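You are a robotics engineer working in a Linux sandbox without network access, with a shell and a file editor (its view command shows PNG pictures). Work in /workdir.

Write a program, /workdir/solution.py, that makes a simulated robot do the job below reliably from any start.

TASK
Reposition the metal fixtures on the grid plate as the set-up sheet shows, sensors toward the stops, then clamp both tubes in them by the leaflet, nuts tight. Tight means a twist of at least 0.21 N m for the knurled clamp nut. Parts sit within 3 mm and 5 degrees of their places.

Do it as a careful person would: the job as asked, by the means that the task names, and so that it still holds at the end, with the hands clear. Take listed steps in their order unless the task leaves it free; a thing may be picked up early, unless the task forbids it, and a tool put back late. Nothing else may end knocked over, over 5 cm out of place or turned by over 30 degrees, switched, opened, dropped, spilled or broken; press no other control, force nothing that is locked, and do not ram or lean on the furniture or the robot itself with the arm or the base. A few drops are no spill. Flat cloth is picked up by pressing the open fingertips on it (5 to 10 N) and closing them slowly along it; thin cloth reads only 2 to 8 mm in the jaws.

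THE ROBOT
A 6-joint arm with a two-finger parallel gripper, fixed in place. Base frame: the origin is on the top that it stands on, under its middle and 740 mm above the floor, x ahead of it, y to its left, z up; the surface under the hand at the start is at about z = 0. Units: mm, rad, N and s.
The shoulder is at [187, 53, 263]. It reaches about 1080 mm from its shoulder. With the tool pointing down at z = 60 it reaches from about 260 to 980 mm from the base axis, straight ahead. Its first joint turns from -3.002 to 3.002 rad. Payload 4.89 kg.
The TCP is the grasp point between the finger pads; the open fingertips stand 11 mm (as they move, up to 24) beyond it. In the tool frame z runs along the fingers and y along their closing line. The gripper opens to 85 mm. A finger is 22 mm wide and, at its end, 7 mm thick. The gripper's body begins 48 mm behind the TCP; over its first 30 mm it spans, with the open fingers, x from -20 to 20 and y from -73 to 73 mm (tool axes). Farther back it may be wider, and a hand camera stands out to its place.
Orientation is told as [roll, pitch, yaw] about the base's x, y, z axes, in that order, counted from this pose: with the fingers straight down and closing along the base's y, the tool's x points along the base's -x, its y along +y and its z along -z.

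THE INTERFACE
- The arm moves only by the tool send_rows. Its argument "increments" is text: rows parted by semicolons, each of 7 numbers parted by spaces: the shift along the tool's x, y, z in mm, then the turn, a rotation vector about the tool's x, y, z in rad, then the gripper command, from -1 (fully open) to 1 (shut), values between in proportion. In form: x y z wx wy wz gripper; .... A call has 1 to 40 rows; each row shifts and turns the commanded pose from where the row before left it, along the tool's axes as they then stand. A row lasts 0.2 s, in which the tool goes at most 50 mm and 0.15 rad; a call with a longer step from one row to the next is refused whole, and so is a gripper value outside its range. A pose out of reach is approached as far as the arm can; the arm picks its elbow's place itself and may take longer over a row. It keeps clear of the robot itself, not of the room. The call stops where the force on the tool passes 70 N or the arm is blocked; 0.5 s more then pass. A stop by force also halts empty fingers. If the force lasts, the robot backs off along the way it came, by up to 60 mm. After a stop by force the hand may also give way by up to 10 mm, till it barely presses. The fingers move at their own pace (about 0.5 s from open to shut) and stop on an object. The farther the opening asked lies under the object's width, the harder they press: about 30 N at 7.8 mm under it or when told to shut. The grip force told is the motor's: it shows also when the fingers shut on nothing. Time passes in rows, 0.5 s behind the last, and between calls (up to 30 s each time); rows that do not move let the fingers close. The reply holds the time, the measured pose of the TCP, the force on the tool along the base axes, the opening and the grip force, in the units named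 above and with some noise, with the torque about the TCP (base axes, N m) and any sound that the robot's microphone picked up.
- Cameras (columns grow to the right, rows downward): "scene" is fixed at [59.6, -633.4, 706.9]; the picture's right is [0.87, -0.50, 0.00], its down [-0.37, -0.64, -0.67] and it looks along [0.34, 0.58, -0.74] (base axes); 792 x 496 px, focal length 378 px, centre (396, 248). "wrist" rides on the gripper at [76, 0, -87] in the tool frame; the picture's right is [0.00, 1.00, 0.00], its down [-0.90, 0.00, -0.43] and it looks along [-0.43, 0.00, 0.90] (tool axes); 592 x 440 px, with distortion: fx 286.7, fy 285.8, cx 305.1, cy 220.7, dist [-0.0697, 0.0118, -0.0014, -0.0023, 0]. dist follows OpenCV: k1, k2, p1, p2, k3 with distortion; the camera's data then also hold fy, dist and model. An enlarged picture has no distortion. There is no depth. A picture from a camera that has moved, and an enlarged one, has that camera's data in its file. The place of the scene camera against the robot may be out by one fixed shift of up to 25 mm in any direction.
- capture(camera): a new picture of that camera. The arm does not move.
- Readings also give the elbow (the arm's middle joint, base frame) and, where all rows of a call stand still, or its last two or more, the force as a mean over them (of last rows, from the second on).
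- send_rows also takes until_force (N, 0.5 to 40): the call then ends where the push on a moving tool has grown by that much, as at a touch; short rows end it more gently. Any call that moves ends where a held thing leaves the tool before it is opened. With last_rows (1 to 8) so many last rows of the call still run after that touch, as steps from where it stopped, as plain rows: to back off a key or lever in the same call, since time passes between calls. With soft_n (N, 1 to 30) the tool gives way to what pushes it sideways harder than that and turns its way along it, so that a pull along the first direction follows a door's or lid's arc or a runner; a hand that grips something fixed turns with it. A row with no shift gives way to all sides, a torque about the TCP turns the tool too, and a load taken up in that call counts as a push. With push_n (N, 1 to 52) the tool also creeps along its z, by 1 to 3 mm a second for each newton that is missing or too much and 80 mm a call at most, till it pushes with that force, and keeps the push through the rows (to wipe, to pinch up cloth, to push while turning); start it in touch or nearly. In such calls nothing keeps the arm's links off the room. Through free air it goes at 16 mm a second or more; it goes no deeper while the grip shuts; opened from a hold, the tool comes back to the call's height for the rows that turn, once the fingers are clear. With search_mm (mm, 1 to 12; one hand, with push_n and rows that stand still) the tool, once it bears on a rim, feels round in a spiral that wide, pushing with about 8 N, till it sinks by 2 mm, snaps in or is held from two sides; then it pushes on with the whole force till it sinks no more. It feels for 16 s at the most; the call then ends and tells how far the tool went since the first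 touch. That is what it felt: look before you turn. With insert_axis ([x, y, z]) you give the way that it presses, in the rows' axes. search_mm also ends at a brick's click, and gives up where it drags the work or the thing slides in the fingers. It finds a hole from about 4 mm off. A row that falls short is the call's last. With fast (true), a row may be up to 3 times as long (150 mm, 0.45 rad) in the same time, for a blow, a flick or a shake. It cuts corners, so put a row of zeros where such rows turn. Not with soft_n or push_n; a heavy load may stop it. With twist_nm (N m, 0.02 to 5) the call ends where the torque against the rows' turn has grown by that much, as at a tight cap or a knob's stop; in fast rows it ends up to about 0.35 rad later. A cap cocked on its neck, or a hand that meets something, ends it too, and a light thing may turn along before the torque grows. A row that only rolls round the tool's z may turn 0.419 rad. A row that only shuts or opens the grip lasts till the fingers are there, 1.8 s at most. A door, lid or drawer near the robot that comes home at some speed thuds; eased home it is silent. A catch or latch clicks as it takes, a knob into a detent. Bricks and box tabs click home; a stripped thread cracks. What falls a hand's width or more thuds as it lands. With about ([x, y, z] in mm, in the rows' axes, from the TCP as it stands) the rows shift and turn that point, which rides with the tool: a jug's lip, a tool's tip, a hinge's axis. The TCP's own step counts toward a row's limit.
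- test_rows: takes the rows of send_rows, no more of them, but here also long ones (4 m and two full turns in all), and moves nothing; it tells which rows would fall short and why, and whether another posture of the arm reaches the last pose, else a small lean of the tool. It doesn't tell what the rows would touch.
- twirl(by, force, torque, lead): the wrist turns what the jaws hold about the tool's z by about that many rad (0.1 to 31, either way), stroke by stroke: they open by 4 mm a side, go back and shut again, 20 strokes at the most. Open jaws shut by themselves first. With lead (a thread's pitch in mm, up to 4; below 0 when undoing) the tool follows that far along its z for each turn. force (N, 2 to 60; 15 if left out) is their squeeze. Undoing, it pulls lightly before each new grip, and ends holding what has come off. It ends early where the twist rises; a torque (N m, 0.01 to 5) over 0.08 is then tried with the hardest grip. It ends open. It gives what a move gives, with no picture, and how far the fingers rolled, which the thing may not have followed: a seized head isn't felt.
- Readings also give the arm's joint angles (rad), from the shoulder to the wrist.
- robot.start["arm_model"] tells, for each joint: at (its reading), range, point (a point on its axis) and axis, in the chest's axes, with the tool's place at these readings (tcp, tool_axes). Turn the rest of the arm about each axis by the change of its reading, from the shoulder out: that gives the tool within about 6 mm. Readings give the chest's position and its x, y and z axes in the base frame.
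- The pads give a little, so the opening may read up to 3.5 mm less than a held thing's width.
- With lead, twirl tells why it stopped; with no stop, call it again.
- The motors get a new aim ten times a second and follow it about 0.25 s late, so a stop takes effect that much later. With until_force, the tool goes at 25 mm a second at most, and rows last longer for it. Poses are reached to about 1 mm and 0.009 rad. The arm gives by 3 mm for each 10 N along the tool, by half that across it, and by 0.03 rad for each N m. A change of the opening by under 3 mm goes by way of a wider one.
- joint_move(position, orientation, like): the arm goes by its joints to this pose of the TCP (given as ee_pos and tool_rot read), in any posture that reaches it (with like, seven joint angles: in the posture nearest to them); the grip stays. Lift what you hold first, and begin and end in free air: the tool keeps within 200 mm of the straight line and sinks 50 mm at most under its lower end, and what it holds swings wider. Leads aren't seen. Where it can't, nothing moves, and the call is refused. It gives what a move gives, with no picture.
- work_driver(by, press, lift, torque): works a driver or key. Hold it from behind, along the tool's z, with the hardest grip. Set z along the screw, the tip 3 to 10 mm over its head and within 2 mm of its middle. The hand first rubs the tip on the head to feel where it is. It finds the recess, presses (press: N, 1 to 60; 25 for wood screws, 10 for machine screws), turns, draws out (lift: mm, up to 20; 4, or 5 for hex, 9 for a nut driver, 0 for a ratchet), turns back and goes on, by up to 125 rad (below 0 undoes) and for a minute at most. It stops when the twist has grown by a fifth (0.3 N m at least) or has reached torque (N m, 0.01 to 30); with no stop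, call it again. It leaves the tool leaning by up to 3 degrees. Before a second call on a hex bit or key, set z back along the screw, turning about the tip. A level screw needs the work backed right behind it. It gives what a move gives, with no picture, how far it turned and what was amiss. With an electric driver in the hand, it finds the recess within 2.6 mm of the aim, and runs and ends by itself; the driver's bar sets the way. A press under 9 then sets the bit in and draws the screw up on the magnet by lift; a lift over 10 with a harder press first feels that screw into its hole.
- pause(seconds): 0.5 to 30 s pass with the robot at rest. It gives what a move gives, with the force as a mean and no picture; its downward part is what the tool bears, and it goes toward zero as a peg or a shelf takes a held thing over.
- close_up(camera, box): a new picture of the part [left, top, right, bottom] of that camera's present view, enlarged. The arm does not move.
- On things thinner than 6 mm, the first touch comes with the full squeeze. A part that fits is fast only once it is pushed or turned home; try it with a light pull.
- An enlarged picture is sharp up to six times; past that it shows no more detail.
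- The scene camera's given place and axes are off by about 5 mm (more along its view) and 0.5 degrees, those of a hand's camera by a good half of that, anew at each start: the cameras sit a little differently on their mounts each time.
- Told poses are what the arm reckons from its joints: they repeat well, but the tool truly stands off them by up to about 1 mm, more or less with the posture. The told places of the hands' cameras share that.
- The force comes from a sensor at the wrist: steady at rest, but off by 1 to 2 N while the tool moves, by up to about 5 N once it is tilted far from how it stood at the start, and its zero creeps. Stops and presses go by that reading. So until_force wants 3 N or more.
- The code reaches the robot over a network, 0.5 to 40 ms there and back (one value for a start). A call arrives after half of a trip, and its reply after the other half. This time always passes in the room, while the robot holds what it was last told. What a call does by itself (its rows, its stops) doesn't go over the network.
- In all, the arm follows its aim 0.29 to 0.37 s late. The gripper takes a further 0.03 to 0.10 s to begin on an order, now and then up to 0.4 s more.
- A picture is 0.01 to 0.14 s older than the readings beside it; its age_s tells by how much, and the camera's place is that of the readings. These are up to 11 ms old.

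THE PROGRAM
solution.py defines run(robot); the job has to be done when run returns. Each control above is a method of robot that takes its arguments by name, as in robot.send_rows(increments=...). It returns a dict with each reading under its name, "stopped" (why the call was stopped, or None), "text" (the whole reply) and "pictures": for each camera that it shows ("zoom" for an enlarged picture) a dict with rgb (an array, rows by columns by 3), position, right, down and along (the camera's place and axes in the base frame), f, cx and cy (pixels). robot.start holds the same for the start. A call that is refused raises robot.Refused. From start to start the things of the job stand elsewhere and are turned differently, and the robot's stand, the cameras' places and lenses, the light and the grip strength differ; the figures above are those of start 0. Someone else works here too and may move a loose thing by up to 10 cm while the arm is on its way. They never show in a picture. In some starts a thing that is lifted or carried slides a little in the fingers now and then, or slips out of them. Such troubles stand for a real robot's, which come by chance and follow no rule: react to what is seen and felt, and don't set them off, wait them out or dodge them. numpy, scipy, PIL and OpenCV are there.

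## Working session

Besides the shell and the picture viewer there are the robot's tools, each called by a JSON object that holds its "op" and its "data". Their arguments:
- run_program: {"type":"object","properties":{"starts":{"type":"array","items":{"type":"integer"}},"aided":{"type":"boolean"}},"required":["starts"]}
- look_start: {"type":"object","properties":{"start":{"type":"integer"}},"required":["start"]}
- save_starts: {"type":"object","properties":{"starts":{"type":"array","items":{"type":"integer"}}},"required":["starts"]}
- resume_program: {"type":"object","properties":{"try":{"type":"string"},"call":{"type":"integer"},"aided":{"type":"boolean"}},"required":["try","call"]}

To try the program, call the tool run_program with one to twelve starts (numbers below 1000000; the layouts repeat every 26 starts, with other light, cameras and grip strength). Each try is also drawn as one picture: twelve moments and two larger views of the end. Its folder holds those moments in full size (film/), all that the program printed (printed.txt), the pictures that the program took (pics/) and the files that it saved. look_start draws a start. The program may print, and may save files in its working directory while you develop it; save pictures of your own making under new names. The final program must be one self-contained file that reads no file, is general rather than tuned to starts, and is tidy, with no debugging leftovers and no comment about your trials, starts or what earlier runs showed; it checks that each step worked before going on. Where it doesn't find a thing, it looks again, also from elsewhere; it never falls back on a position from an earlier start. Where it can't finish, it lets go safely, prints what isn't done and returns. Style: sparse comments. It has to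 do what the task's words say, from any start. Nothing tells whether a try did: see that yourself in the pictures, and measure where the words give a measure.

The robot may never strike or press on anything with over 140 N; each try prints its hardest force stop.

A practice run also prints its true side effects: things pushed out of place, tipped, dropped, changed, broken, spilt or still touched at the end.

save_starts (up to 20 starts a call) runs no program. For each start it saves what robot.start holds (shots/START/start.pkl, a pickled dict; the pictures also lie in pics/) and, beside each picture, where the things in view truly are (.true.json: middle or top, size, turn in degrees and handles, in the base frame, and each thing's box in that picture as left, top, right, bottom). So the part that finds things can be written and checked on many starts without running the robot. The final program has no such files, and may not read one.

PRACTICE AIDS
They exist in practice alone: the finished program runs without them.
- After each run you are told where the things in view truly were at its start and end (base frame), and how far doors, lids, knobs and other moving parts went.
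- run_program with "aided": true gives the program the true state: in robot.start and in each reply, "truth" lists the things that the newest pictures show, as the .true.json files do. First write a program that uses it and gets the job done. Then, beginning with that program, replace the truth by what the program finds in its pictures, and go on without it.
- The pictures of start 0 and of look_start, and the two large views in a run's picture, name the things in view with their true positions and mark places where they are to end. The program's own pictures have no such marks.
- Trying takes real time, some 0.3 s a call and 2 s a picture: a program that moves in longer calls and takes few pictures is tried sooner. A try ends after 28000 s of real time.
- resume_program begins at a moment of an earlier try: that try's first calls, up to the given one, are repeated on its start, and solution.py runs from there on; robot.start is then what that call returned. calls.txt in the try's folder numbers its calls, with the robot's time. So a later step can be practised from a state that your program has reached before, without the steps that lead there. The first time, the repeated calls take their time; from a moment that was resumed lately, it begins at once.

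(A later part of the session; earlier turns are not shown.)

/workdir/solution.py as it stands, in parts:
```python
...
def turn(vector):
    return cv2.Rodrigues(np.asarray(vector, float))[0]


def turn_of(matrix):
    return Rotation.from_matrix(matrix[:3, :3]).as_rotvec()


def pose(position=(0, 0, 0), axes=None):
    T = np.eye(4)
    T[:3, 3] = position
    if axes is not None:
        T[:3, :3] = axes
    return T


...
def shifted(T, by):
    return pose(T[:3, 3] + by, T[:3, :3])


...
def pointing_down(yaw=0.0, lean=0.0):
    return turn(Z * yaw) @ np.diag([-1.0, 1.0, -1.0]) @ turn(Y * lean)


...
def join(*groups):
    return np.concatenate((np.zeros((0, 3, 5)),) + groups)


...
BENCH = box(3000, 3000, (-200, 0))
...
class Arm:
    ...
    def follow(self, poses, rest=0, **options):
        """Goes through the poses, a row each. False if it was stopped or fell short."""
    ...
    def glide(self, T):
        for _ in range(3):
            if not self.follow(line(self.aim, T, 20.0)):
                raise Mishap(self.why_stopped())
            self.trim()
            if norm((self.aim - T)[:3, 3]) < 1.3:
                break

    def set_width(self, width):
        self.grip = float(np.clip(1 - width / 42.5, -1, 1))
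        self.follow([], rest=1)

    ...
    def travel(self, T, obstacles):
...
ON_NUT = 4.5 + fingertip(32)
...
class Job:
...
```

View /workdir/tmp/end033.png

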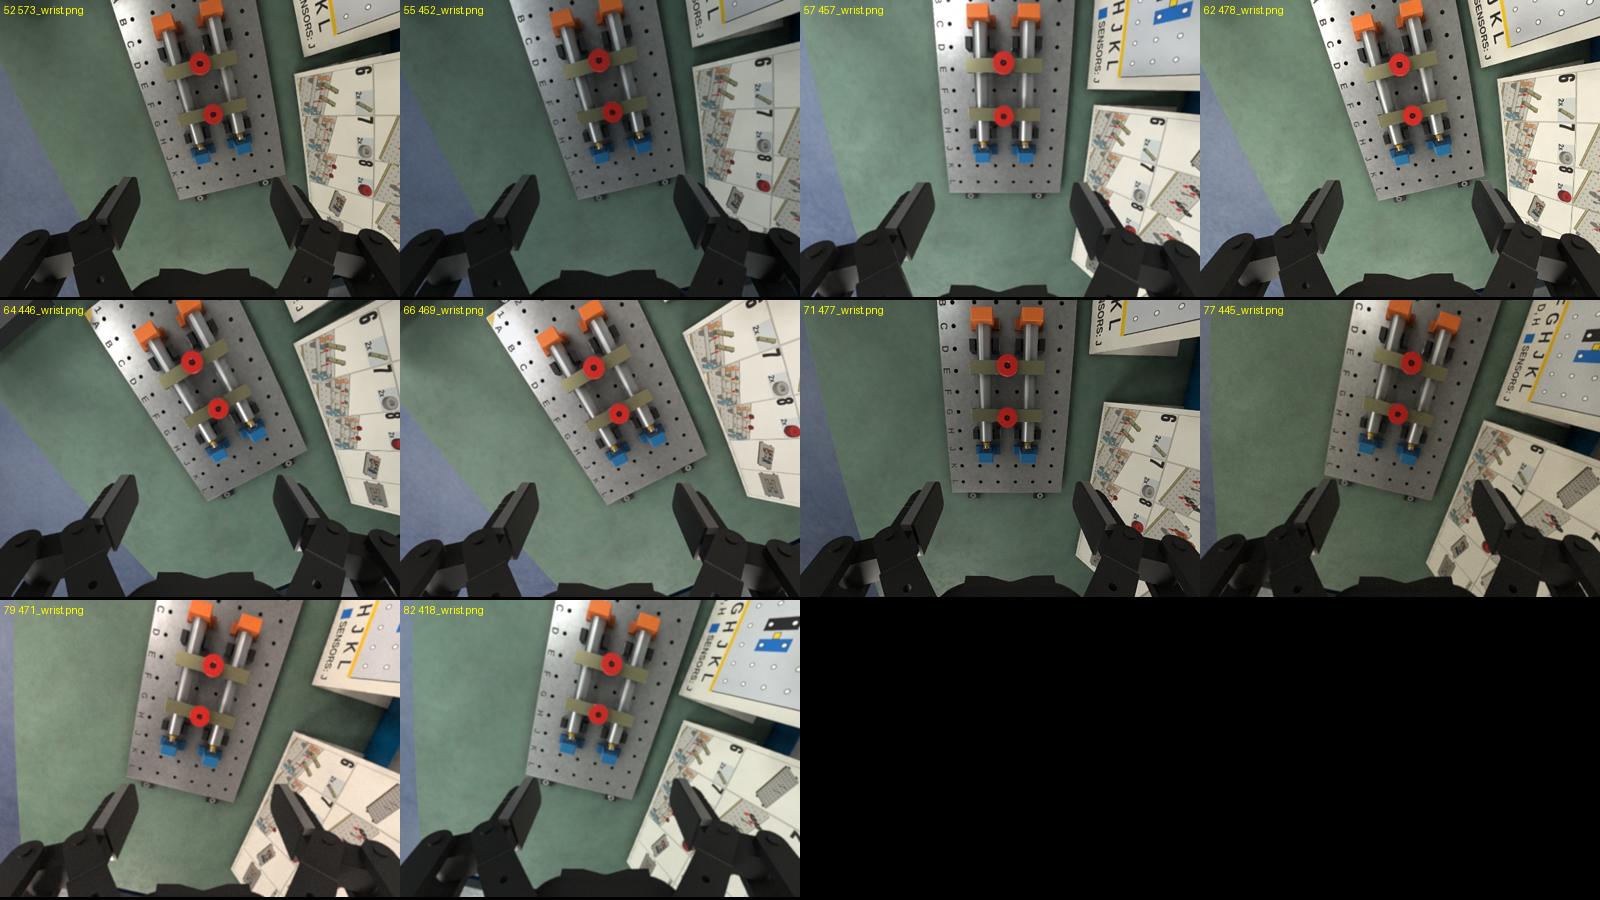

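{"op": "run_program", "data": {"starts": [84,85,86,87,93,94,95,96,98,100,102,106]}}

```text
start 84: the program ran to its end; ended at 1245 s after 602 calls; force stops 0; side effects: none; picture: runs/034_start84/film.png
truly, at the start (base frame, mm): vee fixture middle [275.0, -270.0, 30.0], turned -180.0 degrees; vee fixture middle [275.0, -630.0, 30.0], turned -180.0 degrees; vee fixture middle [355.0, -270.0, 30.0], turned -180.0 degrees; vee fixture middle [355.0, -630.0, 30.0], turned -180.0 degrees; end stop middle [395.0, -270.0, 43.0], turned -180.0 degrees; end stop middle [395.0, -630.0, 43.0], turned -180.0 degrees; sensor post middle [99.0, -305.0, 38.0], turned -13.0 degrees; sensor post middle [89.0, -461.0, 38.0], turned -50.0 degrees; cut tube middle [315.0, -77.0, 31.0], turned 0.0 degrees; cut tube middle [321.0, -128.0, 31.0], turned 0.0 degrees; clamp strap middle [320.0, -766.0, 10.0], turned -13.0 degrees; thick washer middle [364.0, -885.0, 4.0], turned 119.0 degrees; clamp strap middle [-3.0, -592.0, 10.0], turned -15.0 degrees; thick washer middle [67.0, -726.0, 4.0], turned 30.0 degrees; knurled clamp nut middle [156.0, -721.0, 10.0], turned -26.0 degrees; knurled clamp nut middle [220.0, -759.0, 10.0], turned 41.0 degrees
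truly, at the end (base frame, mm): vee fixture middle [255.0, -370.0, 30.0], turned -90.0 degrees; vee fixture middle [255.0, -530.0, 30.0], turned -90.0 degrees; vee fixture middle [335.0, -370.0, 30.0], turned 90.0 degrees; vee fixture middle [335.0, -530.0, 30.0], turned 90.0 degrees; end stop middle [335.0, -330.0, 43.0], turned -90.0 degrees; end stop middle [255.0, -330.0, 43.0], turned -90.0 degrees; sensor post middle [255.0, -565.0, 43.0], turned -90.0 degrees; sensor post middle [335.0, -565.0, 43.0], turned -90.0 degrees; cut tube middle [255.0, -441.0, 55.0], turned -90.0 degrees; cut tube middle [335.0, -441.0, 55.0], turned -90.0 degrees; clamp strap middle [296.0, -490.0, 70.0], turned 89.0 degrees; thick washer middle [295.0, -490.0, 84.0], turned -91.0 degrees; clamp strap middle [296.0, -410.0, 70.0], turned 89.0 degrees; knurled clamp nut middle [295.0, -410.0, 98.0], turned -120.0 degrees; knurled clamp nut middle [295.0, -490.0, 98.0], turned -56.0 degrees; leaflet middle [541.0, -689.0, 133.0], turned -95.0 degrees
The nuts bear 0.30 and 0.32 N m.

start 85: the program ran to its end; ended at 1330 s after 621 calls; force stops 0; side effects: none; picture: runs/034_start85/film.png
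truly, at the start (base frame, mm): vee fixture middle [275.0, -270.0, 30.0], turned -180.0 degrees; vee fixture middle [275.0, -630.0, 30.0], turned -180.0 degrees; vee fixture middle [456.0, -306.0, 10.0], turned 27.0 degrees; vee fixture middle [355.0, -630.0, 30.0], turned -180.0 degrees; end stop middle [395.0, -270.0, 43.0], turned -180.0 degrees; end stop middle [395.0, -630.0, 43.0], turned -180.0 degrees; sensor post middle [428.0, -191.0, 38.0], turned 113.0 degrees; sensor post middle [323.0, -768.0, 38.0], turned 27.0 degrees; cut tube middle [315.0, -77.0, 31.0], turned 0.0 degrees; cut tube middle [321.0, -128.0, 31.0], turned 0.0 degrees; clamp strap middle [70.0, -580.0, 10.0], turned 27.0 degrees; thick washer middle [258.0, -807.0, 4.0], turned 88.0 degrees; clamp strap middle [334.0, -914.0, 10.0], turned -30.0 degrees; thick washer middle [213.0, -806.0, 4.0], turned 162.0 degrees; knurled clamp nut middle [211.0, -743.0, 10.0], turned -55.0 degrees; knurled clamp nut middle [77.0, -806.0, 10.0], turned -61.0 degrees
truly, at the end (base frame, mm): vee fixture middle [255.0, -370.0, 30.0], turned -90.0 degrees; vee fixture middle [255.0, -530.0, 29.0], turned -90.0 degrees; vee fixture middle [335.0, -370.0, 30.0], turned 90.0 degrees; vee fixture middle [335.0, -530.0, 29.0], turned 90.0 degrees; end stop middle [335.0, -330.0, 43.0], turned -90.0 degrees; end stop middle [255.0, -330.0, 43.0], turned -90.0 degrees; sensor post middle [255.0, -565.0, 43.0], turned -90.0 degrees; sensor post middle [335.0, -565.0, 43.0], turned -90.0 degrees; cut tube middle [255.0, -440.0, 55.0], turned -90.0 degrees; cut tube middle [335.0, -441.0, 55.0], turned -90.0 degrees; clamp strap middle [295.0, -409.0, 70.0], turned 89.0 degrees; clamp strap middle [295.0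, -489.0, 70.0], turned 88.0 degrees; thick washer middle [295.0, -490.0, 84.0], turned 158.0 degrees; knurled clamp nut middle [295.0, -410.0, 98.0], turned -151.0 degrees; knurled clamp nut middle [295.0, -490.0, 97.0], turned 170.0 degrees; leaflet middle [551.0, -686.0, 133.0], turned -88.0 degrees
The nuts bear 0.34 and 0.27 N m.
Stopped: a nut doesn't get tight. Not done: the last tightening.

start 86: the program ran to its end; ended at 1066 s after 420 calls; force stops 0; side effects: none; picture: runs/034_start86/film.png
truly, at the start (base frame, mm): vee fixture middle [385.0, 4.0, 30.0], turned -135.0 degrees; vee fixture middle [640.0, -251.0, 30.0], turned -135.0 degrees; vee fixture middle [442.0, 60.0, 30.0], turned -135.0 degrees; vee fixture middle [696.0, -194.0, 30.0], turned -135.0 degrees; end stop middle [454.0, 185.0, 10.0], turned -128.0 degrees; end stop middle [725.0, -166.0, 43.0], turned -135.0 degrees; sensor post middle [276.0, -173.0, 38.0], turned -56.0 degrees; sensor post middle [837.0, -357.0, 38.0], turned -84.0 degrees; cut tube middle [277.0, 168.0, 31.0], turned 45.0 degrees; cut tube middle [317.0, 136.0, 31.0], turned 45.0 degrees; clamp strap middle [781.0, -270.0, 10.0], turned -28.0 degrees; thick washer middle [887.0, -394.0, 4.0], turned 24.0 degrees; clamp strap middle [456.0, -300.0, 10.0], turned -110.0 degrees; thick washer middle [857.0, -290.0, 4.0], turned -134.0 degrees; knurled clamp nut middle [606.0, -404.0, 10.0], turned -158.0 degrees; knurled clamp nut middle [671.0, -462.0, 10.0], turned 146.0 degrees
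truly, at the end (base frame, mm): vee fixture middle [442.0, -81.0, 30.0], turned -45.0 degrees; vee fixture middle [555.0, -195.0, 30.0], turned -45.0 degrees; vee fixture middle [498.0, -25.0, 30.0], turned -45.0 degrees; vee fixture middle [611.0, -138.0, 30.0], turned 135.0 degrees; end stop middle [470.0, 4.0, 43.0], turned -45.0 degrees; end stop middle [414.0, -53.0, 43.0], turned -45.0 degrees; sensor post middle [580.0, -219.0, 43.0], turned -45.0 degrees; sensor post middle [636.0, -162.0, 43.0], turned -45.0 degrees; cut tube middle [492.0, -131.0, 55.0], turned -45.0 degrees; cut tube middle [549.0, -75.0, 55.0], turned -45.0 degrees; clamp strap middle [555.0, -137.0, 70.0], turned 134.0 degrees; thick washer middle [555.0, -138.0, 84.0], turned 23.0 degrees; clamp strap middle [499.0, -80.0, 70.0], turned -46.0 degrees; thick washer middle [499.0, -82.0, 84.0], turned -143.0 degrees; knurled clamp nut middle [499.0, -81.0, 98.0], turned 79.0 degrees; knurled clamp nut middle [555.0, -138.0, 98.0], turned 48.0 degrees
The nuts bear 0.43 and 0.40 N m.

start 87: the program ran to its end; ended at 1009 s after 391 calls; force stops 0; side effects: none; picture: runs/034_start87/film.png
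truly, at the start (base frame, mm): vee fixture middle [385.0, 4.0, 30.0], turned -135.0 degrees; vee fixture middle [640.0, -251.0, 30.0], turned -135.0 degrees; vee fixture middle [442.0, 60.0, 30.0], turned -135.0 degrees; vee fixture middle [696.0, -194.0, 30.0], turned -135.0 degrees; end stop middle [470.0, 88.0, 43.0], turned -135.0 degrees; end stop middle [725.0, -166.0, 43.0], turned -135.0 degrees; sensor post middle [459.0, -269.0, 15.0], turned 120.0 degrees; sensor post middle [352.0, -207.0, 38.0], turned -33.0 degrees; cut tube middle [277.0, 168.0, 31.0], turned 45.0 degrees; cut tube middle [317.0, 136.0, 31.0], turned 45.0 degrees; clamp strap middle [517.0, -405.0, 10.0], turned -111.0 degrees; thick washer middle [418.0, -234.0, 4.0], turned -89.0 degrees; clamp strap middle [776.0, -345.0, 10.0], turned 166.0 degrees; thick washer middle [871.0, -293.0, 4.0], turned 128.0 degrees; knurled clamp nut middle [688.0, -407.0, 10.0], turned 146.0 degrees; knurled clamp nut middle [642.0, -486.0, 10.0], turned -151.0 degrees
truly, at the end (base frame, mm): vee fixture middle [442.0, -81.0, 30.0], turned -45.0 degrees; vee fixture middle [555.0, -195.0, 29.0], turned -45.0 degrees; vee fixture middle [498.0, -25.0, 30.0], turned 135.0 degrees; vee fixture middle [612.0, -138.0, 29.0], turned 135.0 degrees; end stop middle [470.0, 3.0, 43.0], turned -45.0 degrees; end stop middle [413.0, -53.0, 43.0], turned -45.0 degrees; sensor post middle [636.0, -163.0, 43.0], turned -45.0 degrees; sensor post middle [580.0, -219.0, 43.0], turned -45.0 degrees; cut tube middle [492.0, -132.0, 55.0], turned -45.0 degrees; cut tube middle [549.0, -75.0, 55.0], turned -45.0 degrees; clamp strap middle [499.0, -81.0, 70.0], turned -46.0 degrees; clamp strap middle [555.0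, -137.0, 70.0], turned -45.0 degrees; thick washer middle [556.0, -138.0, 84.0], turned 129.0 degrees; knurled clamp nut middle [499.0, -81.0, 98.0], turned 24.0 degrees; knurled clamp nut middle [555.0, -138.0, 98.0], turned 97.0 degrees; leaflet middle [872.0, -86.0, 133.0], turned -48.0 degrees
The nuts bear 0.66 and 0.58 N m.

start 93: the program ran to its end; ended at 1082 s after 431 calls; force stops 0; side effects: none; picture: runs/034_start93/film.png
truly, at the start (base frame, mm): vee fixture middle [385.0, 4.0, 30.0], turned -135.0 degrees; vee fixture middle [640.0, -251.0, 30.0], turned -135.0 degrees; vee fixture middle [442.0, 60.0, 30.0], turned -135.0 degrees; vee fixture middle [696.0, -194.0, 30.0], turned -135.0 degrees; end stop middle [470.0, 88.0, 43.0], turned -135.0 degrees; end stop middle [712.0, -77.0, 10.0], turned 15.0 degrees; sensor post middle [318.0, -223.0, 38.0], turned -126.0 degrees; sensor post middle [741.0, -338.0, 38.0], turned -20.0 degrees; cut tube middle [277.0, 168.0, 31.0], turned 45.0 degrees; cut tube middle [317.0, 136.0, 31.0], turned 45.0 degrees; clamp strap middle [811.0, -249.0, 10.0], turned -50.0 degrees; thick washer middle [631.0, -534.0, 4.0], turned -121.0 degrees; clamp strap middle [881.0, -408.0, 10.0], turned -172.0 degrees; thick washer middle [544.0, -464.0, 4.0], turned 35.0 degrees; knurled clamp nut middle [682.0, -409.0, 10.0], turned -27.0 degrees; knurled clamp nut middle [758.0, -458.0, 10.0], turned 179.0 degrees
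truly, at the end (base frame, mm): vee fixture middle [442.0, -81.0, 30.0], turned -45.0 degrees; vee fixture middle [555.0, -195.0, 29.0], turned -45.0 degrees; vee fixture middle [499.0, -25.0, 30.0], turned 135.0 degrees; vee fixture middle [612.0, -138.0, 29.0], turned -45.0 degrees; end stop middle [470.0, 3.0, 43.0], turned -45.0 degrees; end stop middle [413.0, -53.0, 43.0], turned -45.0 degrees; sensor post middle [580.0, -219.0, 43.0], turned -45.0 degrees; sensor post middle [636.0, -162.0, 43.0], turned -45.0 degrees; cut tube middle [492.0, -131.0, 55.0], turned -45.0 degrees; cut tube middle [549.0, -75.0, 55.0], turned -45.0 degrees; clamp strap middle [498.0, -82.0, 70.0], turned -45.0 degrees; thick washer middle [555.0, -138.0, 84.0], turned -104.0 degrees; clamp strap middle [555.0, -139.0, 70.0], turned 135.0 degrees; knurled clamp nut middle [499.0, -81.0, 97.0], turned -155.0 degrees; knurled clamp nut middle [555.0, -138.0, 98.0], turned 70.0 degrees; leaflet middle [884.0, -71.0, 133.0], turned -45.0 degrees
stop: it has to be laid down elsewhere for a proper grip
washer: it slipped out
The nuts bear 0.43 and 0.42 N m.

start 94: the program ran to its end; ended at 1241 s after 555 calls; force stops 0; side effects: none; picture: runs/034_start94/film.png
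truly, at the start (base frame, mm): vee fixture middle [385.0, 4.0, 30.0], turned -135.0 degrees; vee fixture middle [640.0, -251.0, 30.0], turned -135.0 degrees; vee fixture middle [442.0, 60.0, 30.0], turned -135.0 degrees; vee fixture middle [696.0, -194.0, 30.0], turned -135.0 degrees; end stop middle [532.0, 120.0, 10.0], turned 44.0 degrees; end stop middle [725.0, -166.0, 43.0], turned -135.0 degrees; sensor post middle [353.0, 92.0, 38.0], turned 162.0 degrees; sensor post middle [432.0, -283.0, 38.0], turned 168.0 degrees; cut tube middle [277.0, 168.0, 31.0], turned 45.0 degrees; cut tube middle [317.0, 136.0, 31.0], turned 45.0 degrees; clamp strap middle [774.0, -303.0, 10.0], turned 151.0 degrees; thick washer middle [874.0, -406.0, 4.0], turned -157.0 degrees; clamp strap middle [802.0, -398.0, 10.0], turned -44.0 degrees; thick washer middle [694.0, -437.0, 4.0], turned 112.0 degrees; knurled clamp nut middle [672.0, -531.0, 10.0], turned 74.0 degrees; knurled clamp nut middle [726.0, -483.0, 10.0], turned 67.0 degrees
truly, at the end (base frame, mm): vee fixture middle [442.0, -81.0, 30.0], turned -45.0 degrees; vee fixture middle [555.0, -194.0, 30.0], turned -45.0 degrees; vee fixture middle [498.0, -25.0, 30.0], turned -45.0 degrees; vee fixture middle [612.0, -138.0, 30.0], turned 135.0 degrees; end stop middle [470.0, 3.0, 43.0], turned -45.0 degrees; end stop middle [413.0, -53.0, 43.0], turned -45.0 degrees; sensor post middle [580.0, -219.0, 43.0], turned -45.0 degrees; sensor post middle [636.0, -163.0, 43.0], turned -45.0 degrees; cut tube middle [492.0, -131.0, 55.0], turned -45.0 degrees; cut tube middle [549.0, -76.0, 55.0], turned -45.0 degrees; clamp strap middle [498.0, -82.0, 70.0], turned -46.0 degrees; thick washer middle [555.0, -138.0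, 84.0], turned -160.0 degrees; clamp strap middle [554.0, -138.0, 70.0], turned -45.0 degrees; thick washer middle [498.0, -82.0, 84.0], turned 117.0 degrees; knurled clamp nut middle [555.0, -138.0, 98.0], turned -29.0 degrees; knurled clamp nut middle [499.0, -81.0, 98.0], turned -59.0 degrees
The nuts bear 0.40 and 0.38 N m.

start 95: the program ran to its end; ended at 1220 s after 536 calls; force stops 1, the hardest at 70 N; side effects: none; picture: runs/034_start95/film.png
truly, at the start (base frame, mm): vee fixture middle [421.0, -32.0, 30.0], turned -135.0 degrees; vee fixture middle [675.0, -286.0, 30.0], turned -135.0 degrees; vee fixture middle [477.0, 25.0, 30.0], turned -135.0 degrees; vee fixture middle [732.0, -230.0, 30.0], turned -135.0 degrees; end stop middle [506.0, 53.0, 43.0], turned -135.0 degrees; end stop middle [760.0, -202.0, 43.0], turned -135.0 degrees; sensor post middle [405.0, 77.0, 17.0], turned -77.0 degrees; sensor post middle [769.0, -348.0, 38.0], turned 81.0 degrees; cut tube middle [313.0, 133.0, 31.0], turned 45.0 degrees; cut tube middle [353.0, 101.0, 31.0], turned 45.0 degrees; clamp strap middle [758.0, -140.0, 10.0], turned -133.0 degrees; thick washer middle [723.0, -451.0, 4.0], turned 30.0 degrees; clamp strap middle [883.0, -437.0, 10.0], turned 128.0 degrees; thick washer middle [551.0, -443.0, 4.0], turned 118.0 degrees; knurled clamp nut middle [599.0, -493.0, 10.0], turned 138.0 degrees; knurled clamp nut middle [749.0, -564.0, 10.0], turned -72.0 degrees
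truly, at the end (base frame, mm): vee fixture middle [477.0, -117.0, 29.0], turned -45.0 degrees; vee fixture middle [591.0, -230.0, 29.0], turned -45.0 degrees; vee fixture middle [534.0, -60.0, 29.0], turned 135.0 degrees; vee fixture middle [647.0, -173.0, 29.0], turned 135.0 degrees; end stop middle [506.0, -32.0, 43.0], turned -45.0 degrees; end stop middle [449.0, -89.0, 43.0], turned -45.0 degrees; sensor post middle [615.0, -255.0, 43.0], turned -45.0 degrees; sensor post middle [672.0, -198.0, 43.0], turned -45.0 degrees; cut tube middle [527.0, -166.0, 55.0], turned -45.0 degrees; cut tube middle [584.0, -110.0, 55.0], turned -45.0 degrees; clamp strap middle [533.0, -117.0, 70.0], turned -45.0 degrees; thick washer middle [590.0, -173.0, 84.0], turned 45.0 degrees; clamp strap middle [590.0, -173.0, 70.0], turned -45.0 degrees; thick washer middle [534.0, -117.0, 84.0], turned 147.0 degrees; knurled clamp nut middle [534.0, -117.0, 98.0], turned 39.0 degrees; knurled clamp nut middle [590.0, -173.0, 98.0], turned 177.0 degrees
stop: it slipped out
sensor: it slipped out
strap: the grip missed
strap: the fingers met something
The nuts bear 0.40 and 0.40 N m.

start 96: the program ran to its end; ended at 997 s after 389 calls; force stops 0; side effects: none; picture: runs/034_start96/film.png
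truly, at the start (base frame, mm): vee fixture middle [385.0, 4.0, 30.0], turned -135.0 degrees; vee fixture middle [640.0, -251.0, 30.0], turned -135.0 degrees; vee fixture middle [542.0, 103.0, 10.0], turned 47.0 degrees; vee fixture middle [696.0, -194.0, 30.0], turned -135.0 degrees; end stop middle [470.0, 88.0, 43.0], turned -135.0 degrees; end stop middle [725.0, -166.0, 43.0], turned -135.0 degrees; sensor post middle [285.0, -199.0, 38.0], turned 6.0 degrees; sensor post middle [457.0, -436.0, 38.0], turned 172.0 degrees; cut tube middle [277.0, 168.0, 31.0], turned 45.0 degrees; cut tube middle [317.0, 136.0, 31.0], turned 45.0 degrees; clamp strap middle [826.0, -278.0, 10.0], turned -48.0 degrees; thick washer middle [429.0, -293.0, 4.0], turned -44.0 degrees; clamp strap middle [779.0, -399.0, 10.0], turned 45.0 degrees; thick washer middle [908.0, -312.0, 4.0], turned -144.0 degrees; knurled clamp nut middle [632.0, -448.0, 10.0], turned -168.0 degrees; knurled clamp nut middle [661.0, -546.0, 10.0], turned 117.0 degrees
truly, at the end (base frame, mm): vee fixture middle [442.0, -81.0, 30.0], turned -45.0 degrees; vee fixture middle [555.0, -195.0, 29.0], turned -45.0 degrees; vee fixture middle [499.0, -25.0, 30.0], turned -45.0 degrees; vee fixture middle [611.0, -138.0, 30.0], turned 135.0 degrees; end stop middle [470.0, 3.0, 43.0], turned -45.0 degrees; end stop middle [414.0, -53.0, 43.0], turned -45.0 degrees; sensor post middle [580.0, -219.0, 43.0], turned -45.0 degrees; sensor post middle [636.0, -163.0, 43.0], turned -45.0 degrees; cut tube middle [492.0, -132.0, 55.0], turned -45.0 degrees; cut tube middle [548.0, -75.0, 55.0], turned -45.0 degrees; clamp strap middle [499.0, -81.0, 70.0], turned -46.0 degrees; clamp strap middle [555.0,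 -137.0, 70.0], turned 134.0 degrees; thick washer middle [555.0, -138.0, 84.0], turned -144.0 degrees; knurled clamp nut middle [499.0, -81.0, 98.0], turned 73.0 degrees; knurled clamp nut middle [555.0, -138.0, 98.0], turned 27.0 degrees; leaflet middle [929.0, -120.0, 133.0], turned -46.0 degrees
The nuts bear 0.51 and 0.42 N m.

start 98: the program ran to its end; ended at 1069 s after 429 calls; force stops 0; side effects: none; picture: runs/034_start98/film.png
truly, at the start (base frame, mm): vee fixture middle [385.0, 4.0, 30.0], turned -135.0 degrees; vee fixture middle [640.0, -251.0, 30.0], turned -135.0 degrees; vee fixture middle [442.0, 60.0, 30.0], turned -135.0 degrees; vee fixture middle [696.0, -194.0, 30.0], turned -135.0 degrees; end stop middle [470.0, 88.0, 43.0], turned -135.0 degrees; end stop middle [725.0, -166.0, 43.0], turned -135.0 degrees; sensor post middle [342.0, 61.0, 38.0], turned 139.0 degrees; sensor post middle [389.0, -177.0, 38.0], turned -156.0 degrees; cut tube middle [214.0, 238.0, 15.0], turned 107.0 degrees; cut tube middle [317.0, 136.0, 31.0], turned 45.0 degrees; clamp strap middle [469.0, -351.0, 10.0], turned 100.0 degrees; thick washer middle [832.0, -402.0, 4.0], turned -51.0 degrees; clamp strap middle [815.0, -303.0, 10.0], turned -83.0 degrees; thick washer middle [614.0, -450.0, 4.0], turned -49.0 degrees; knurled clamp nut middle [564.0, -417.0, 10.0], turned -6.0 degrees; knurled clamp nut middle [658.0, -540.0, 10.0], turned -162.0 degrees
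truly, at the end (base frame, mm): vee fixture middle [442.0, -81.0, 29.0], turned -45.0 degrees; vee fixture middle [555.0, -195.0, 29.0], turned -45.0 degrees; vee fixture middle [498.0, -25.0, 29.0], turned 135.0 degrees; vee fixture middle [612.0, -138.0, 29.0], turned 135.0 degrees; end stop middle [470.0, 3.0, 43.0], turned -45.0 degrees; end stop middle [414.0, -53.0, 43.0], turned -45.0 degrees; sensor post middle [580.0, -219.0, 43.0], turned -45.0 degrees; sensor post middle [637.0, -163.0, 43.0], turned -45.0 degrees; cut tube middle [492.0, -131.0, 55.0], turned -45.0 degrees; cut tube middle [549.0, -75.0, 55.0], turned -45.0 degrees; clamp strap middle [499.0, -81.0, 70.0], turned 134.0 degrees; thick washer middle [556.0, -138.0, 84.0], turned -51.0 degrees; clamp strap middle [556.0, -138.0, 70.0], turned -45.0 degrees; thick washer middle [499.0, -82.0, 84.0], turned -34.0 degrees; knurled clamp nut middle [499.0, -81.0, 98.0], turned -113.0 degrees; knurled clamp nut middle [555.0, -138.0, 98.0], turned 93.0 degrees
sensor: it is not seen where it should be
The nuts bear 0.40 and 0.48 N m.

start 100: the program ran to its end; ended at 972 s after 405 calls; force stops 0; side effects: none; picture: runs/034_start100/film.png
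truly, at the start (base frame, mm): vee fixture middle [275.0, -270.0, 30.0], turned 180.0 degrees; vee fixture middle [275.0, -630.0, 30.0], turned 180.0 degrees; vee fixture middle [355.0, -270.0, 30.0], turned 180.0 degrees; vee fixture middle [355.0, -630.0, 30.0], turned 180.0 degrees; end stop middle [395.0, -270.0, 43.0], turned 180.0 degrees; end stop middle [395.0, -630.0, 43.0], turned 180.0 degrees; sensor post middle [241.0, -192.0, 38.0], turned -99.0 degrees; sensor post middle [55.0, -396.0, 38.0], turned 113.0 degrees; cut tube middle [315.0, -77.0, 31.0], turned 0.0 degrees; cut tube middle [321.0, -128.0, 31.0], turned 0.0 degrees; clamp strap middle [262.0, -885.0, 10.0], turned -20.0 degrees; thick washer middle [295.0, -736.0, 4.0], turned 60.0 degrees; clamp strap middle [355.0, -842.0, 10.0], turned 163.0 degrees; thick washer middle [153.0, -750.0, 4.0], turned -143.0 degrees; knurled clamp nut middle [107.0, -565.0, 10.0], turned 178.0 degrees; knurled clamp nut middle [58.0, -770.0, 10.0], turned -56.0 degrees
truly, at the end (base frame, mm): vee fixture middle [255.0, -370.0, 30.0], turned -90.0 degrees; vee fixture middle [255.0, -530.0, 30.0], turned -90.0 degrees; vee fixture middle [335.0, -370.0, 30.0], turned 90.0 degrees; vee fixture middle [335.0, -530.0, 30.0], turned 90.0 degrees; end stop middle [335.0, -330.0, 43.0], turned -90.0 degrees; end stop middle [255.0, -330.0, 43.0], turned -90.0 degrees; sensor post middle [255.0, -565.0, 43.0], turned -90.0 degrees; sensor post middle [335.0, -565.0, 43.0], turned -90.0 degrees; cut tube middle [255.0, -441.0, 55.0], turned -90.0 degrees; cut tube middle [335.0, -441.0, 55.0], turned -90.0 degrees; clamp strap middle [296.0, -489.0, 70.0], turned 90.0 degrees; clamp strap middle [296.0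, -410.0, 70.0], turned -90.0 degrees; thick washer middle [295.0, -489.0, 84.0], turned -128.0 degrees; knurled clamp nut middle [295.0, -410.0, 98.0], turned 102.0 degrees; knurled clamp nut middle [295.0, -490.0, 98.0], turned -133.0 degrees; leaflet middle [553.0, -675.0, 133.0], turned -86.0 degrees
strap: the grip missed
The nuts bear 0.42 and 0.50 N m.

start 102: the program ran to its end; ended at 1082 s after 472 calls; force stops 0; side effects: none; picture: runs/034_start102/film.png
truly, at the start (base frame, mm): vee fixture middle [421.0, -32.0, 30.0], turned -135.0 degrees; vee fixture middle [675.0, -286.0, 30.0], turned -135.0 degrees; vee fixture middle [477.0, 25.0, 30.0], turned -135.0 degrees; vee fixture middle [732.0, -230.0, 30.0], turned -135.0 degrees; end stop middle [506.0, 53.0, 43.0], turned -135.0 degrees; end stop middle [760.0, -202.0, 43.0], turned -135.0 degrees; sensor post middle [425.0, -299.0, 38.0], turned -40.0 degrees; sensor post middle [547.0, -480.0, 38.0], turned 170.0 degrees; cut tube middle [227.0, 206.0, 15.0], turned 103.0 degrees; cut tube middle [353.0, 101.0, 31.0], turned 45.0 degrees; clamp strap middle [877.0, -480.0, 10.0], turned 96.0 degrees; thick washer middle [941.0, -390.0, 4.0], turned -92.0 degrees; clamp strap middle [868.0, -358.0, 10.0], turned -63.0 degrees; thick washer middle [509.0, -431.0, 4.0], turned -135.0 degrees; knurled clamp nut middle [769.0, -361.0, 10.0], turned 75.0 degrees; knurled clamp nut middle [654.0, -521.0, 10.0], turned -118.0 degrees
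truly, at the end (base frame, mm): vee fixture middle [477.0, -117.0, 30.0], turned -45.0 degrees; vee fixture middle [590.0, -230.0, 30.0], turned -45.0 degrees; vee fixture middle [534.0, -60.0, 30.0], turned 135.0 degrees; vee fixture middle [647.0, -174.0, 30.0], turned 135.0 degrees; end stop middle [506.0, -32.0, 43.0], turned -45.0 degrees; end stop middle [449.0, -88.0, 43.0], turned -45.0 degrees; sensor post middle [671.0, -198.0, 43.0], turned -45.0 degrees; sensor post middle [615.0, -254.0, 43.0], turned -45.0 degrees; cut tube middle [527.0, -166.0, 55.0], turned -45.0 degrees; cut tube middle [585.0, -111.0, 55.0], turned -45.0 degrees; clamp strap middle [590.0, -174.0, 70.0], turned 135.0 degrees; thick washer middle [590.0, -173.0, 84.0], turned -93.0 degrees; clamp strap middle [534.0, -116.0, 70.0], turned -46.0 degrees; knurled clamp nut middle [534.0, -117.0, 97.0], turned -71.0 degrees; knurled clamp nut middle [590.0, -173.0, 98.0], turned 144.0 degrees; leaflet middle [912.0, -113.0, 133.0], turned -44.0 degrees
The nuts bear 0.37 and 0.38 N m.

start 106: the program ran to its end; ended at 1098 s after 441 calls; force stops 0; side effects: none; picture: runs/034_start106/film.png
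truly, at the start (base frame, mm): vee fixture middle [385.0, -67.0, 30.0], turned -135.0 degrees; vee fixture middle [640.0, -322.0, 30.0], turned -135.0 degrees; vee fixture middle [442.0, -11.0, 30.0], turned -135.0 degrees; vee fixture middle [696.0, -265.0, 30.0], turned -135.0 degrees; end stop middle [551.0, 30.0, 10.0], turned -135.0 degrees; end stop middle [725.0, -237.0, 43.0], turned -135.0 degrees; sensor post middle [393.0, -299.0, 38.0], turned -148.0 degrees; sensor post middle [660.0, -658.0, 38.0], turned -176.0 degrees; cut tube middle [277.0, 98.0, 31.0], turned 45.0 degrees; cut tube middle [387.0, 31.0, 19.0], turned 46.0 degrees; clamp strap middle [773.0, -314.0, 10.0], turned 137.0 degrees; thick washer middle [702.0, -534.0, 4.0], turned -129.0 degrees; clamp strap middle [827.0, -398.0, 10.0], turned 56.0 degrees; thick washer middle [570.0, -546.0, 4.0], turned 133.0 degrees; knurled clamp nut middle [607.0, -476.0, 10.0], turned -52.0 degrees; knurled clamp nut middle [755.0, -449.0, 10.0], turned 16.0 degrees
truly, at the end (base frame, mm): vee fixture middle [442.0, -152.0, 29.0], turned -45.0 degrees; vee fixture middle [555.0, -265.0, 29.0], turned -45.0 degrees; vee fixture middle [498.0, -96.0, 29.0], turned -45.0 degrees; vee fixture middle [612.0, -209.0, 29.0], turned 135.0 degrees; end stop middle [470.0, -67.0, 43.0], turned -45.0 degrees; end stop middle [414.0, -124.0, 43.0], turned -45.0 degrees; sensor post middle [636.0, -234.0, 43.0], turned -45.0 degrees; sensor post middle [580.0, -290.0, 43.0], turned -45.0 degrees; cut tube middle [492.0, -202.0, 55.0], turned -45.0 degrees; cut tube middle [548.0, -146.0, 55.0], turned -45.0 degrees; clamp strap middle [498.0, -152.0, 70.0], turned 132.0 degrees; thick washer middle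 [555.0, -209.0, 84.0], turned -122.0 degrees; clamp strap middle [555.0, -209.0, 70.0], turned 135.0 degrees; knurled clamp nut middle [499.0, -152.0, 97.0], turned 161.0 degrees; knurled clamp nut middle [555.0, -209.0, 98.0], turned -106.0 degrees; leaflet middle [912.0, -194.0, 133.0], turned -46.0 degrees
vee: it slipped out
The nuts bear 0.42 and 0.44 N m.
```

```bash
cd /workdir; grep -n "def tighten" -B45 -A70 src/i_job.py; cat tmp/probe.py; tail -5 runs/034_start85/calls.txt
```

```text
249-            arm.follow([arm.tool])
250-            return sunk
251-        return left() < 5
252-
253-    def twirl(self, by, torque):
254-        self.arm.read(self.robot.twirl(by=by, force=15, torque=torque, lead=float(np.sign(by) * LEAD)))
255-        self.arm.lose_track()
256-        trace("twirl", self.arm.tool[:3, 3], self.arm.reply["stopped"], extra(self.arm.reply))  # DEV
257-        if "nothing" in (self.arm.reply["stopped"] or ""):
258-            raise Mishap("it has come off the stud")
259-        return "torque asked for" in (self.arm.reply["stopped"] or "") and abs(self.arm.reply["fingers rolled"]) < 0.15
260-
261-    def screw_down(self, seat):
262-        """Runs a nut down its stud until it is seated."""
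263-        arm = self.arm
264-        end = seat[:3, 3] + Z * ON_NUT
265-        upright = turn(np.cross(arm.aim[:3, 2], -Z)) @ arm.aim[:3, :3]
266-        arm.set_width(42)
267-        arm.glide(pose(end + Z * THREAD_START, upright))
268-        for _ in range(12):
269-            if self.twirl(31, SEATED):
270-                if arm.tool[2, 3] < end[2] + 4:
271-                    return
272-                self.twirl(-7, 2 * SEATED)
273-            arm.follow([pose((*end[:2], max(arm.aim[2, 3], end[2] - 1)), arm.aim[:3, :3])])
274-        raise Failed("a nut doesn't run down its stud")
275-
276-    def firm_up(self, nut):
277-        """Turns a seated nut on in small steps, as the twist reads true only at rest. Gives the twist that it bore."""
278-        arm = self.arm
279-        tools = np.array([pose(nut.pose[:3, 3] + Z * ON_NUT, pointing_down(k * np.pi / 6)) for k in range(12)])
280-        grip = tools[Planner(arm, self.bench, nut).best_tool(tools, 32)[1] or 0]
281-        arm.travel(self.hover(nut, grip), self.bench.boxes())
282-        arm.set_width(46)
283-        arm.glide(grip)
284-        zero, twists = arm.twist, [0.0, 0.0]
285-        arm.set_width(0)
286-        while sorted(twists)[-2] < FIRM and len(twists) < 20:
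287-            arm.follow([arm.aim @ pose(axes=turn(Z * 0.05))], rest=2)
288-            twists.append(arm.twist - zero)
289-        trace("firm", np.array(twists[2:]))  # DEV
290-        arm.set_width(50)
291-        arm.glide(self.hover(nut, arm.aim))
292-        return sorted(twists)[-2]
293-
294:    def tighten(self):
295-        """Goes over the nuts in turn several times, since tightening one takes load off the other."""
296-        for rounds in range(1, 7):
297-            twists = [self.firm_up(self.done["nut", i]) for i in range(COUNT["nut"])]
298-            if rounds >= 3 and min(twists) > SEATED:
299-                break
300-        print("The nuts bear {:.2f} and {:.2f} N m.".format(*twists))
301-        if min(twists) < TIGHT:
302-            raise Failed("a nut doesn't get tight")
303-
304-    def put(self, thing, planner, move):
305-        """Carries the held thing to the end of a move, lets go and measures it there."""
306-        arm = self.arm
307-        entry = ENTRY[thing.kind] if move.final or thing.shape.lowest(move.end) > 1 else 0.0
308-        arm.travel(shifted(move.end, Z * (entry + 20)) @ inverse(self.held), planner.obstacles)
309-        for _ in range(3):
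310-            seat = shifted(move.end, self.sight(thing))
311-            target = seat @ inverse(self.held)
312-            swung = norm(turn_of(target @ inverse(arm.aim)))
313-            if swung > 0.05 and planner.best_tool(target[None], move.grasp.width)[1] is None:
314-                raise Mishap("it has turned in the fingers")
315-            if self.lower(thing, target, entry) or not entry:
316-                break
317-            arm.glide(shifted(arm.aim, Z * (target[2, 3] + entry + 14 - arm.aim[2, 3])))
318-        else:
319-            raise Mishap("it doesn't go in")
320-        thing.pose = move.end
321-        self.hold(thing, None)
322-        if thing.kind == "nut" and move.final:
323-            self.screw_down(seat)
324-        arm.set_width(self.opening(planner, arm.tool, move.grasp.width))
325-        arm.glide(self.hover(thing, arm.aim))
326-        arm.set_width(85)
327-        view = self.eyes.take(thing.middle, max(thing.shape.radius + 15, 80))
328-        view.correct(inverse(view.told) @ shifted(view.pose, -plate_shift(view, self.bench.plate)))
329-        self.scout.measure(thing, [view], LEVELLED)
330-        thing.steady = distance(thing.kind, thing.pose, move.end) <= IN_PLACE
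331-        trace("placed", thing.steady, distance(thing.kind, thing.pose, move.end))  # DEV
332-
333-    def stand_clear(self):
334-        self.free_hand()
335-        if self.bench:
336-            self.scout.look(self.bench.plate[:3, 3], 420, unseen=join())
337-
338-
339-def run(robot):
340-    if "wrist" not in (robot.start.get("pictures") or {}): robot.start["pictures"] = {c: robot.capture(camera=c)["pictures"][c] for c in ("scene", "wrist")}  # DEV
341-    job = Job(robot)
342-    try:
343-        job.run()
344-    except (Failed, robot.Refused) as failure:
345-        steps = [f"{kind} {i + 1}" for kind, i in job.left_to_do()] + ["the last tightening"]
346-        print(f"Stopped: {failure}. Not done: {', '.join(steps)}.")
347-    job.stand_clear()


def run(robot):
    robot.start["pictures"] = {c: robot.capture(camera=c)["pictures"][c] for c in ("scene", "wrist")}
    job = Job(robot); arm = job.arm
    nuts = [t for t in robot.capture(camera="wrist")["truth"] if "nut" in t["name"]]
    a, b = sorted((np.array(t["centre"]) for t in nuts), key=lambda c: -c[1])
    plate = pose((a + b) / 2 * (1, 1, 0), turn(Z * np.arctan2(b[1] - a[1], b[0] - a[0])))
    job.scout.bench = Bench(plate)
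    for kind in LAYOUT:
        for i, T in enumerate(LAYOUT[kind]):
            job.done[kind, i] = Thing(kind, plate @ T); job.bench.things.append(job.done[kind, i])
    def yaw(y):
        return [int(t["yaw"]) for t in robot.capture(camera="wrist")["truth"] if ("nut" in t["name"] or "strap" in t["name"]) and abs(t["centre"][1] - y) < 9]
    print("before", yaw(a[1]), yaw(b[1]))
    job.tighten(); print([l[6:] for l in open("log.txt") if " firm " in l])
    for c in (a, b):
        T = pose((c[0], c[1], 88.2 + ON_NUT), pointing_down(turn_of(plate)[2]))
        arm.travel(shifted(T, Z * 80), join(BENCH))
        arm.set_width(44)
        arm.glide(T)
        arm.set_width(0)
        out = [("shut", yaw(c[1]))]
        for i in range(5 if c is a else 24):
            arm.follow([arm.aim @ pose(axes=turn(Z * (0.025 if i < 5 else 0.1)))], rest=2)
            out.append((arm.reply["wrist_torque"][2], yaw(c[1]), [l for l in arm.reply["text"].split("\n") if "sound" in l or "crack" in l]))
            if i == 4: print("rest", [robot.pause(seconds=0.5)["wrist_torque"][2] for _ in range(8)])
        print(str(out).replace("[", "").replace("]", "").replace(",", ""))
        arm.set_width(50)
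        arm.glide(shifted(arm.aim, Z * 80))
617 1326.0 s send_rows
618 1326.9 s send_rows
619 1328.2 s send_rows
620 1330.3 s send_rows
621 1330.3 s capture
```

```bash
cd /workdir && sed -n 1,60p src/i_job.py; tail -30 src/i_job.py; sed -n 1,135p src/d_arm.py
```

```text
# ---------------------------------------------------------------- the job

IN_PLACE, AT_STOP = 2.5, 1.6
LEAD = 2.0
TIGHT, SEATED, FIRM = 0.28, 0.35, 0.4  # N m
THREAD_START = 7.3
ON_NUT = 4.5 + fingertip(32)
HELD = (0.7, 0.6, 0.5, 0.004, 0.008, 0.008)
SLID = (0.7, 0.6, 1.5, 0.004, 0.02, 0.008)
SWUNG = (2.0, 0.6, 4.0, 0.004, 0.2, 0.008)


class Job:
    def __init__(self, robot):
        self.robot = robot
        self.arm = Arm(robot)
        self.scout = Scout(robot, self.arm)
        self.eyes = self.scout.eyes
        self.carried = self.held = None
        self.done = {}

    @property
    def bench(self):
        return self.scout.bench

    def left_to_do(self):
        return [(kind, i) for kind in LAYOUT for i in range(COUNT[kind]) if (kind, i) not in self.done]

    def run(self):
        self.scout.survey()
        for _ in range(2 * sum(COUNT.values())):
            if not self.left_to_do():
                return self.tighten()
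            kind, i = self.left_to_do()[0]
            self.done[kind, i], troubled = self.install(kind, self.bench.plate @ LAYOUT[kind][i])
            if troubled:
                self.recheck()
        raise Failed("parts keep leaving their places")

    def recheck(self):
        """After a mishap: strikes off the tubes that have been knocked out of place while they lay open."""
        for i, place in enumerate(LAYOUT["tube"]):
            tube = self.done.get(("tube", i))
            if tube and ("strap", 0) not in self.done:
                try:
                    self.scout.inspect(tube, [])
                    if distance("tube", tube.pose, self.bench.plate @ place) < IN_PLACE:
                        continue
                except Mishap:
                    self.bench.things.remove(tube)
                self.done.pop(("tube", i)).installed = False

    def install(self, kind, goal):
        """Brings a part of a kind to a goal. Gives the part, and whether anything went wrong on the way."""
        thing, troubled = None, False
        for attempt in range(14):
            tolerance = AT_STOP if kind == "tube" and attempt < 4 else IN_PLACE
            if kind == "tube" and attempt < INJECT.get("relay", 0): tolerance = 0.01 if attempt == 0 or distance(kind, thing.pose, goal) < 2 else tolerance  # DEV
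            if self.bench.missing(kind):
                self.scout.find_again(kind, thing)
        else:
            raise Mishap("it doesn't go in")
        thing.pose = move.end
        self.hold(thing, None)
        if thing.kind == "nut" and move.final:
            self.screw_down(seat)
        arm.set_width(self.opening(planner, arm.tool, move.grasp.width))
        arm.glide(self.hover(thing, arm.aim))
        arm.set_width(85)
        view = self.eyes.take(thing.middle, max(thing.shape.radius + 15, 80))
        view.correct(inverse(view.told) @ shifted(view.pose, -plate_shift(view, self.bench.plate)))
        self.scout.measure(thing, [view], LEVELLED)
        thing.steady = distance(thing.kind, thing.pose, move.end) <= IN_PLACE
        trace("placed", thing.steady, distance(thing.kind, thing.pose, move.end))  # DEV

    def stand_clear(self):
        self.free_hand()
        if self.bench:
            self.scout.look(self.bench.plate[:3, 3], 420, unseen=join())


def run(robot):
    if "wrist" not in (robot.start.get("pictures") or {}): robot.start["pictures"] = {c: robot.capture(camera=c)["pictures"][c] for c in ("scene", "wrist")}  # DEV
    job = Job(robot)
    try:
        job.run()
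    except (Failed, robot.Refused) as failure:
        steps = [f"{kind} {i + 1}" for kind, i in job.left_to_do()] + ["the last tightening"]
        print(f"Stopped: {failure}. Not done: {', '.join(steps)}.")
    job.stand_clear()
# ---------------------------------------------------------------- moving

GIVE = 0.35  # mm for each N


def line(start, end, step=40.0, angle=0.13):
    way, swing = end[:3, 3] - start[:3, 3], turn_of(end @ inverse(start))
    count = max(1, int(np.ceil(max(norm(way) / step, norm(swing) / angle))))
    return [nudged(start, np.r_[way, swing] * (i + 1) / count) for i in range(count)]


class Arm:
    def __init__(self, robot):
        self.robot = robot
        self.reach = Kinematics(robot.start)
        self.grip = -1.0
        self.load = join()
        self.read(robot.start)
        self.lose_track()

    def read(self, reply):
        self.reply = reply
        self.tool = pose(reply["ee_pos"], Rotation.from_euler("xyz", reply["tool_rot"]).as_matrix() @ pointing_down())
        self.force = np.array(reply["contact_force"], float)
        self.width, self.twist = reply["width"], reply["wrist_torque"][2]

    def boxes(self, T, width=85.0):
        hand = placed(T, join(finger_boxes(width), PALM))
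        solved = self.reach.solve(T)
        if solved is None:
            return hand
        _, elbow, first, second, third = solved[1]
        return join(hand, bar(0.5 * (elbow + first), first, 36), bar(first, second, 44), bar(second, third, 44))

    def gap(self, T, obstacles, cap=30.0):
        width = 85.0 if self.grip == -1 else self.width
        return clearance(join(self.boxes(T, width), placed(T, self.load)), obstacles, cap)

    def lose_track(self, pushed_by=0.0):
        self.aim, self.doubt = shifted(self.tool, -pushed_by), np.full(6, 4.0)

    def trim(self):
        """Draws the estimate of the commanded pose toward a reading in free air; readings scatter about it."""
        gain = self.doubt / (self.doubt + 1)
        self.aim = nudged(self.aim, gain * np.r_[(self.tool - self.aim)[:3, 3], turn_of(self.tool @ inverse(self.aim))])
        self.doubt = gain + 0.01

    def follow(self, poses, rest=0, **options):
        """Goes through the poses, a row each. False if it was stopped or fell short."""
        poses = list(poses) or [self.aim]
        poses += poses[-1:] * rest
        for first in range(0, len(poses), 40):
            rows, start = [], self.aim
            for T in poses[first:first + 40]:
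                step = inverse(self.aim) @ T
                rows.append(" ".join(f"{v:.6f}" for v in (*step[:3, 3], *turn_of(step), self.grip)))
                self.aim = T
            self.read(self.robot.send_rows(increments="; ".join(rows), **options))
            trace("rows", len(rows), options, self.tool[:3, 3], (self.tool - self.aim)[:3, 3], self.force, self.width, self.reply["stopped"], extra(self.reply))  # DEV
            stopped = self.reply["stopped"] or "out of reach" in self.reply["text"]
            if stopped and "until_force" in options:
                way = unit((self.aim - start)[:3, 3])
                self.aim = shifted(self.aim, way * (way @ (self.tool - self.aim)[:3, 3]))
                self.doubt[:3] += way ** 2
            if "push_n" in options:
                self.lose_track(GIVE * self.force)
            elif norm((self.tool - self.aim)[:3, 3]) > 4 or (stopped and not options):
                self.lose_track()
            if stopped:
                return False
        return True

    def why_stopped(self):
        return "it slipped out" if "left the tool" in self.reply["text"] else "a move was stopped"

    def feel(self, shift, force, step=3.0):
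        """A guarded move. False if it met something."""
        return self.follow(line(self.aim, shifted(self.aim, shift), step), until_force=force)

    def glide(self, T):
        for _ in range(3):
            if not self.follow(line(self.aim, T, 20.0)):
                raise Mishap(self.why_stopped())
            self.trim()
            if norm((self.aim - T)[:3, 3]) < 1.3:
                break

    def set_width(self, width):
        self.grip = float(np.clip(1 - width / 42.5, -1, 1))
        self.follow([], rest=1)

    def route(self, start, end, obstacles, margin=14.0):
        """The lowest path that rises, swings about the base and sinks clear of the obstacles."""
        a, b = self.reach.coordinates(start), self.reach.coordinates(end)
        if a is None or b is None:
            return None
        ends = [min(margin, self.gap(T, obstacles)) - 1.5 for T in (start, end)]
        spare = next((s for s in (-0.5, -1, -2, -4, -8) if self.reach.joints(start, s + 0.2) is not None), -16)
        for rise, least_swing in itertools.product((0, 20, 40, 60, 80, 100, 130, 160, 200, 250, 310), (-np.pi, -1.8)):
            up, over = a.copy(), b.copy()
            for corner in (up, over):
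                corner[0], corner[2] = max(corner[0], least_swing), max(corner[2], min(a[2], b[2]) + rise)
            legs = ((up, over), margin, -0.5), ((a, up), ends[0], spare), ((over, b), ends[1], -0.5)
            path = []
            for leg, least, slack in legs:
                poses = self.reach.sweep(*leg)
                if not all(self.reach.joints(T, slack) is not None and self.gap(T, obstacles, margin + 1) > least
                           for T in poses):
                    break
                path.append(poses[1::2] + poses[-1:])
            else:
                return path[1] + path[0] + path[2]
        return None

    def travel(self, T, obstacles):
        start, path = self.aim, self.route(self.aim, T, obstacles)
        if path is None:
            via = self.reach.pose_at((-1.0, 420, 300, 0, np.pi / 2, 0))
            legs = self.route(start, via, obstacles), self.route(via, T, obstacles)
            if None in legs:
                raise NoPath("there is no clear path")
            path = legs[0] + legs[1]
        if inject(self, path): raise Mishap("dropped on purpose")  # DEV
        if not self.follow(path, rest=2):
            mishap = Mishap(self.why_stopped())
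            if "blocked" in self.reply["text"]:
                reached = np.argmin([norm((T - self.tool)[:3, 3]) for T in path])
                self.follow(line(self.aim, ([start, start] + path)[reached], 20.0))
            raise mishap
        self.trim()
```

```bash
cd /workdir && cat > tmp/probe2.py <<'E'


def run(robot):
    robot.start["pictures"] = {c: robot.capture(camera=c)["pictures"][c] for c in ("scene", "wrist")}
    job = Job(robot); arm = job.arm
    nuts = [t for t in robot.capture(camera="wrist")["truth"] if "nut" in t["name"]]
    a, b = sorted((np.array(t["centre"]) for t in nuts), key=lambda c: -c[1])
    plate = pose((a + b) / 2 * (1, 1, 0), turn(Z * np.arctan2(b[1] - a[1], b[0] - a[0])))
    def yaw(y):
        return [int(t["yaw"]) for t in robot.capture(camera="wrist")["truth"] if "nut" in t["name"] and abs(t["centre"][1] - y) < 9]
    for c, lower in ((b, 0), (a, 0), (b, 3), (b, -5)):
        T = pose((c[0], c[1], 88.2 + ON_NUT - lower), pointing_down(turn_of(plate)[2]))
        arm.travel(shifted(T, Z * 80), join(BENCH))
        arm.set_width(44)
        arm.glide(T)
        zeros = [arm.twist] + [robot.pause(seconds=0.5)["wrist_torque"][2] for _ in range(4)]
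        arm.set_width(0)
        out = [("lower", lower, "zeros", zeros, "shut", arm.twist, arm.reply["finger_force"], yaw(c[1]))]
        for i in range(18):
            arm.follow([arm.aim @ pose(axes=turn(Z * 0.05))], rest=2)
            out.append((arm.twist, yaw(c[1])) if i % 3 == 2 else arm.twist)
        print(str(out).replace("[", "").replace("]", "").replace(",", ""))
        arm.set_width(50)
        arm.glide(shifted(arm.aim, Z * 80))
E
cat tmp/final_v2.py tmp/probe2.py > solution.py
```

```text
(no output)
```

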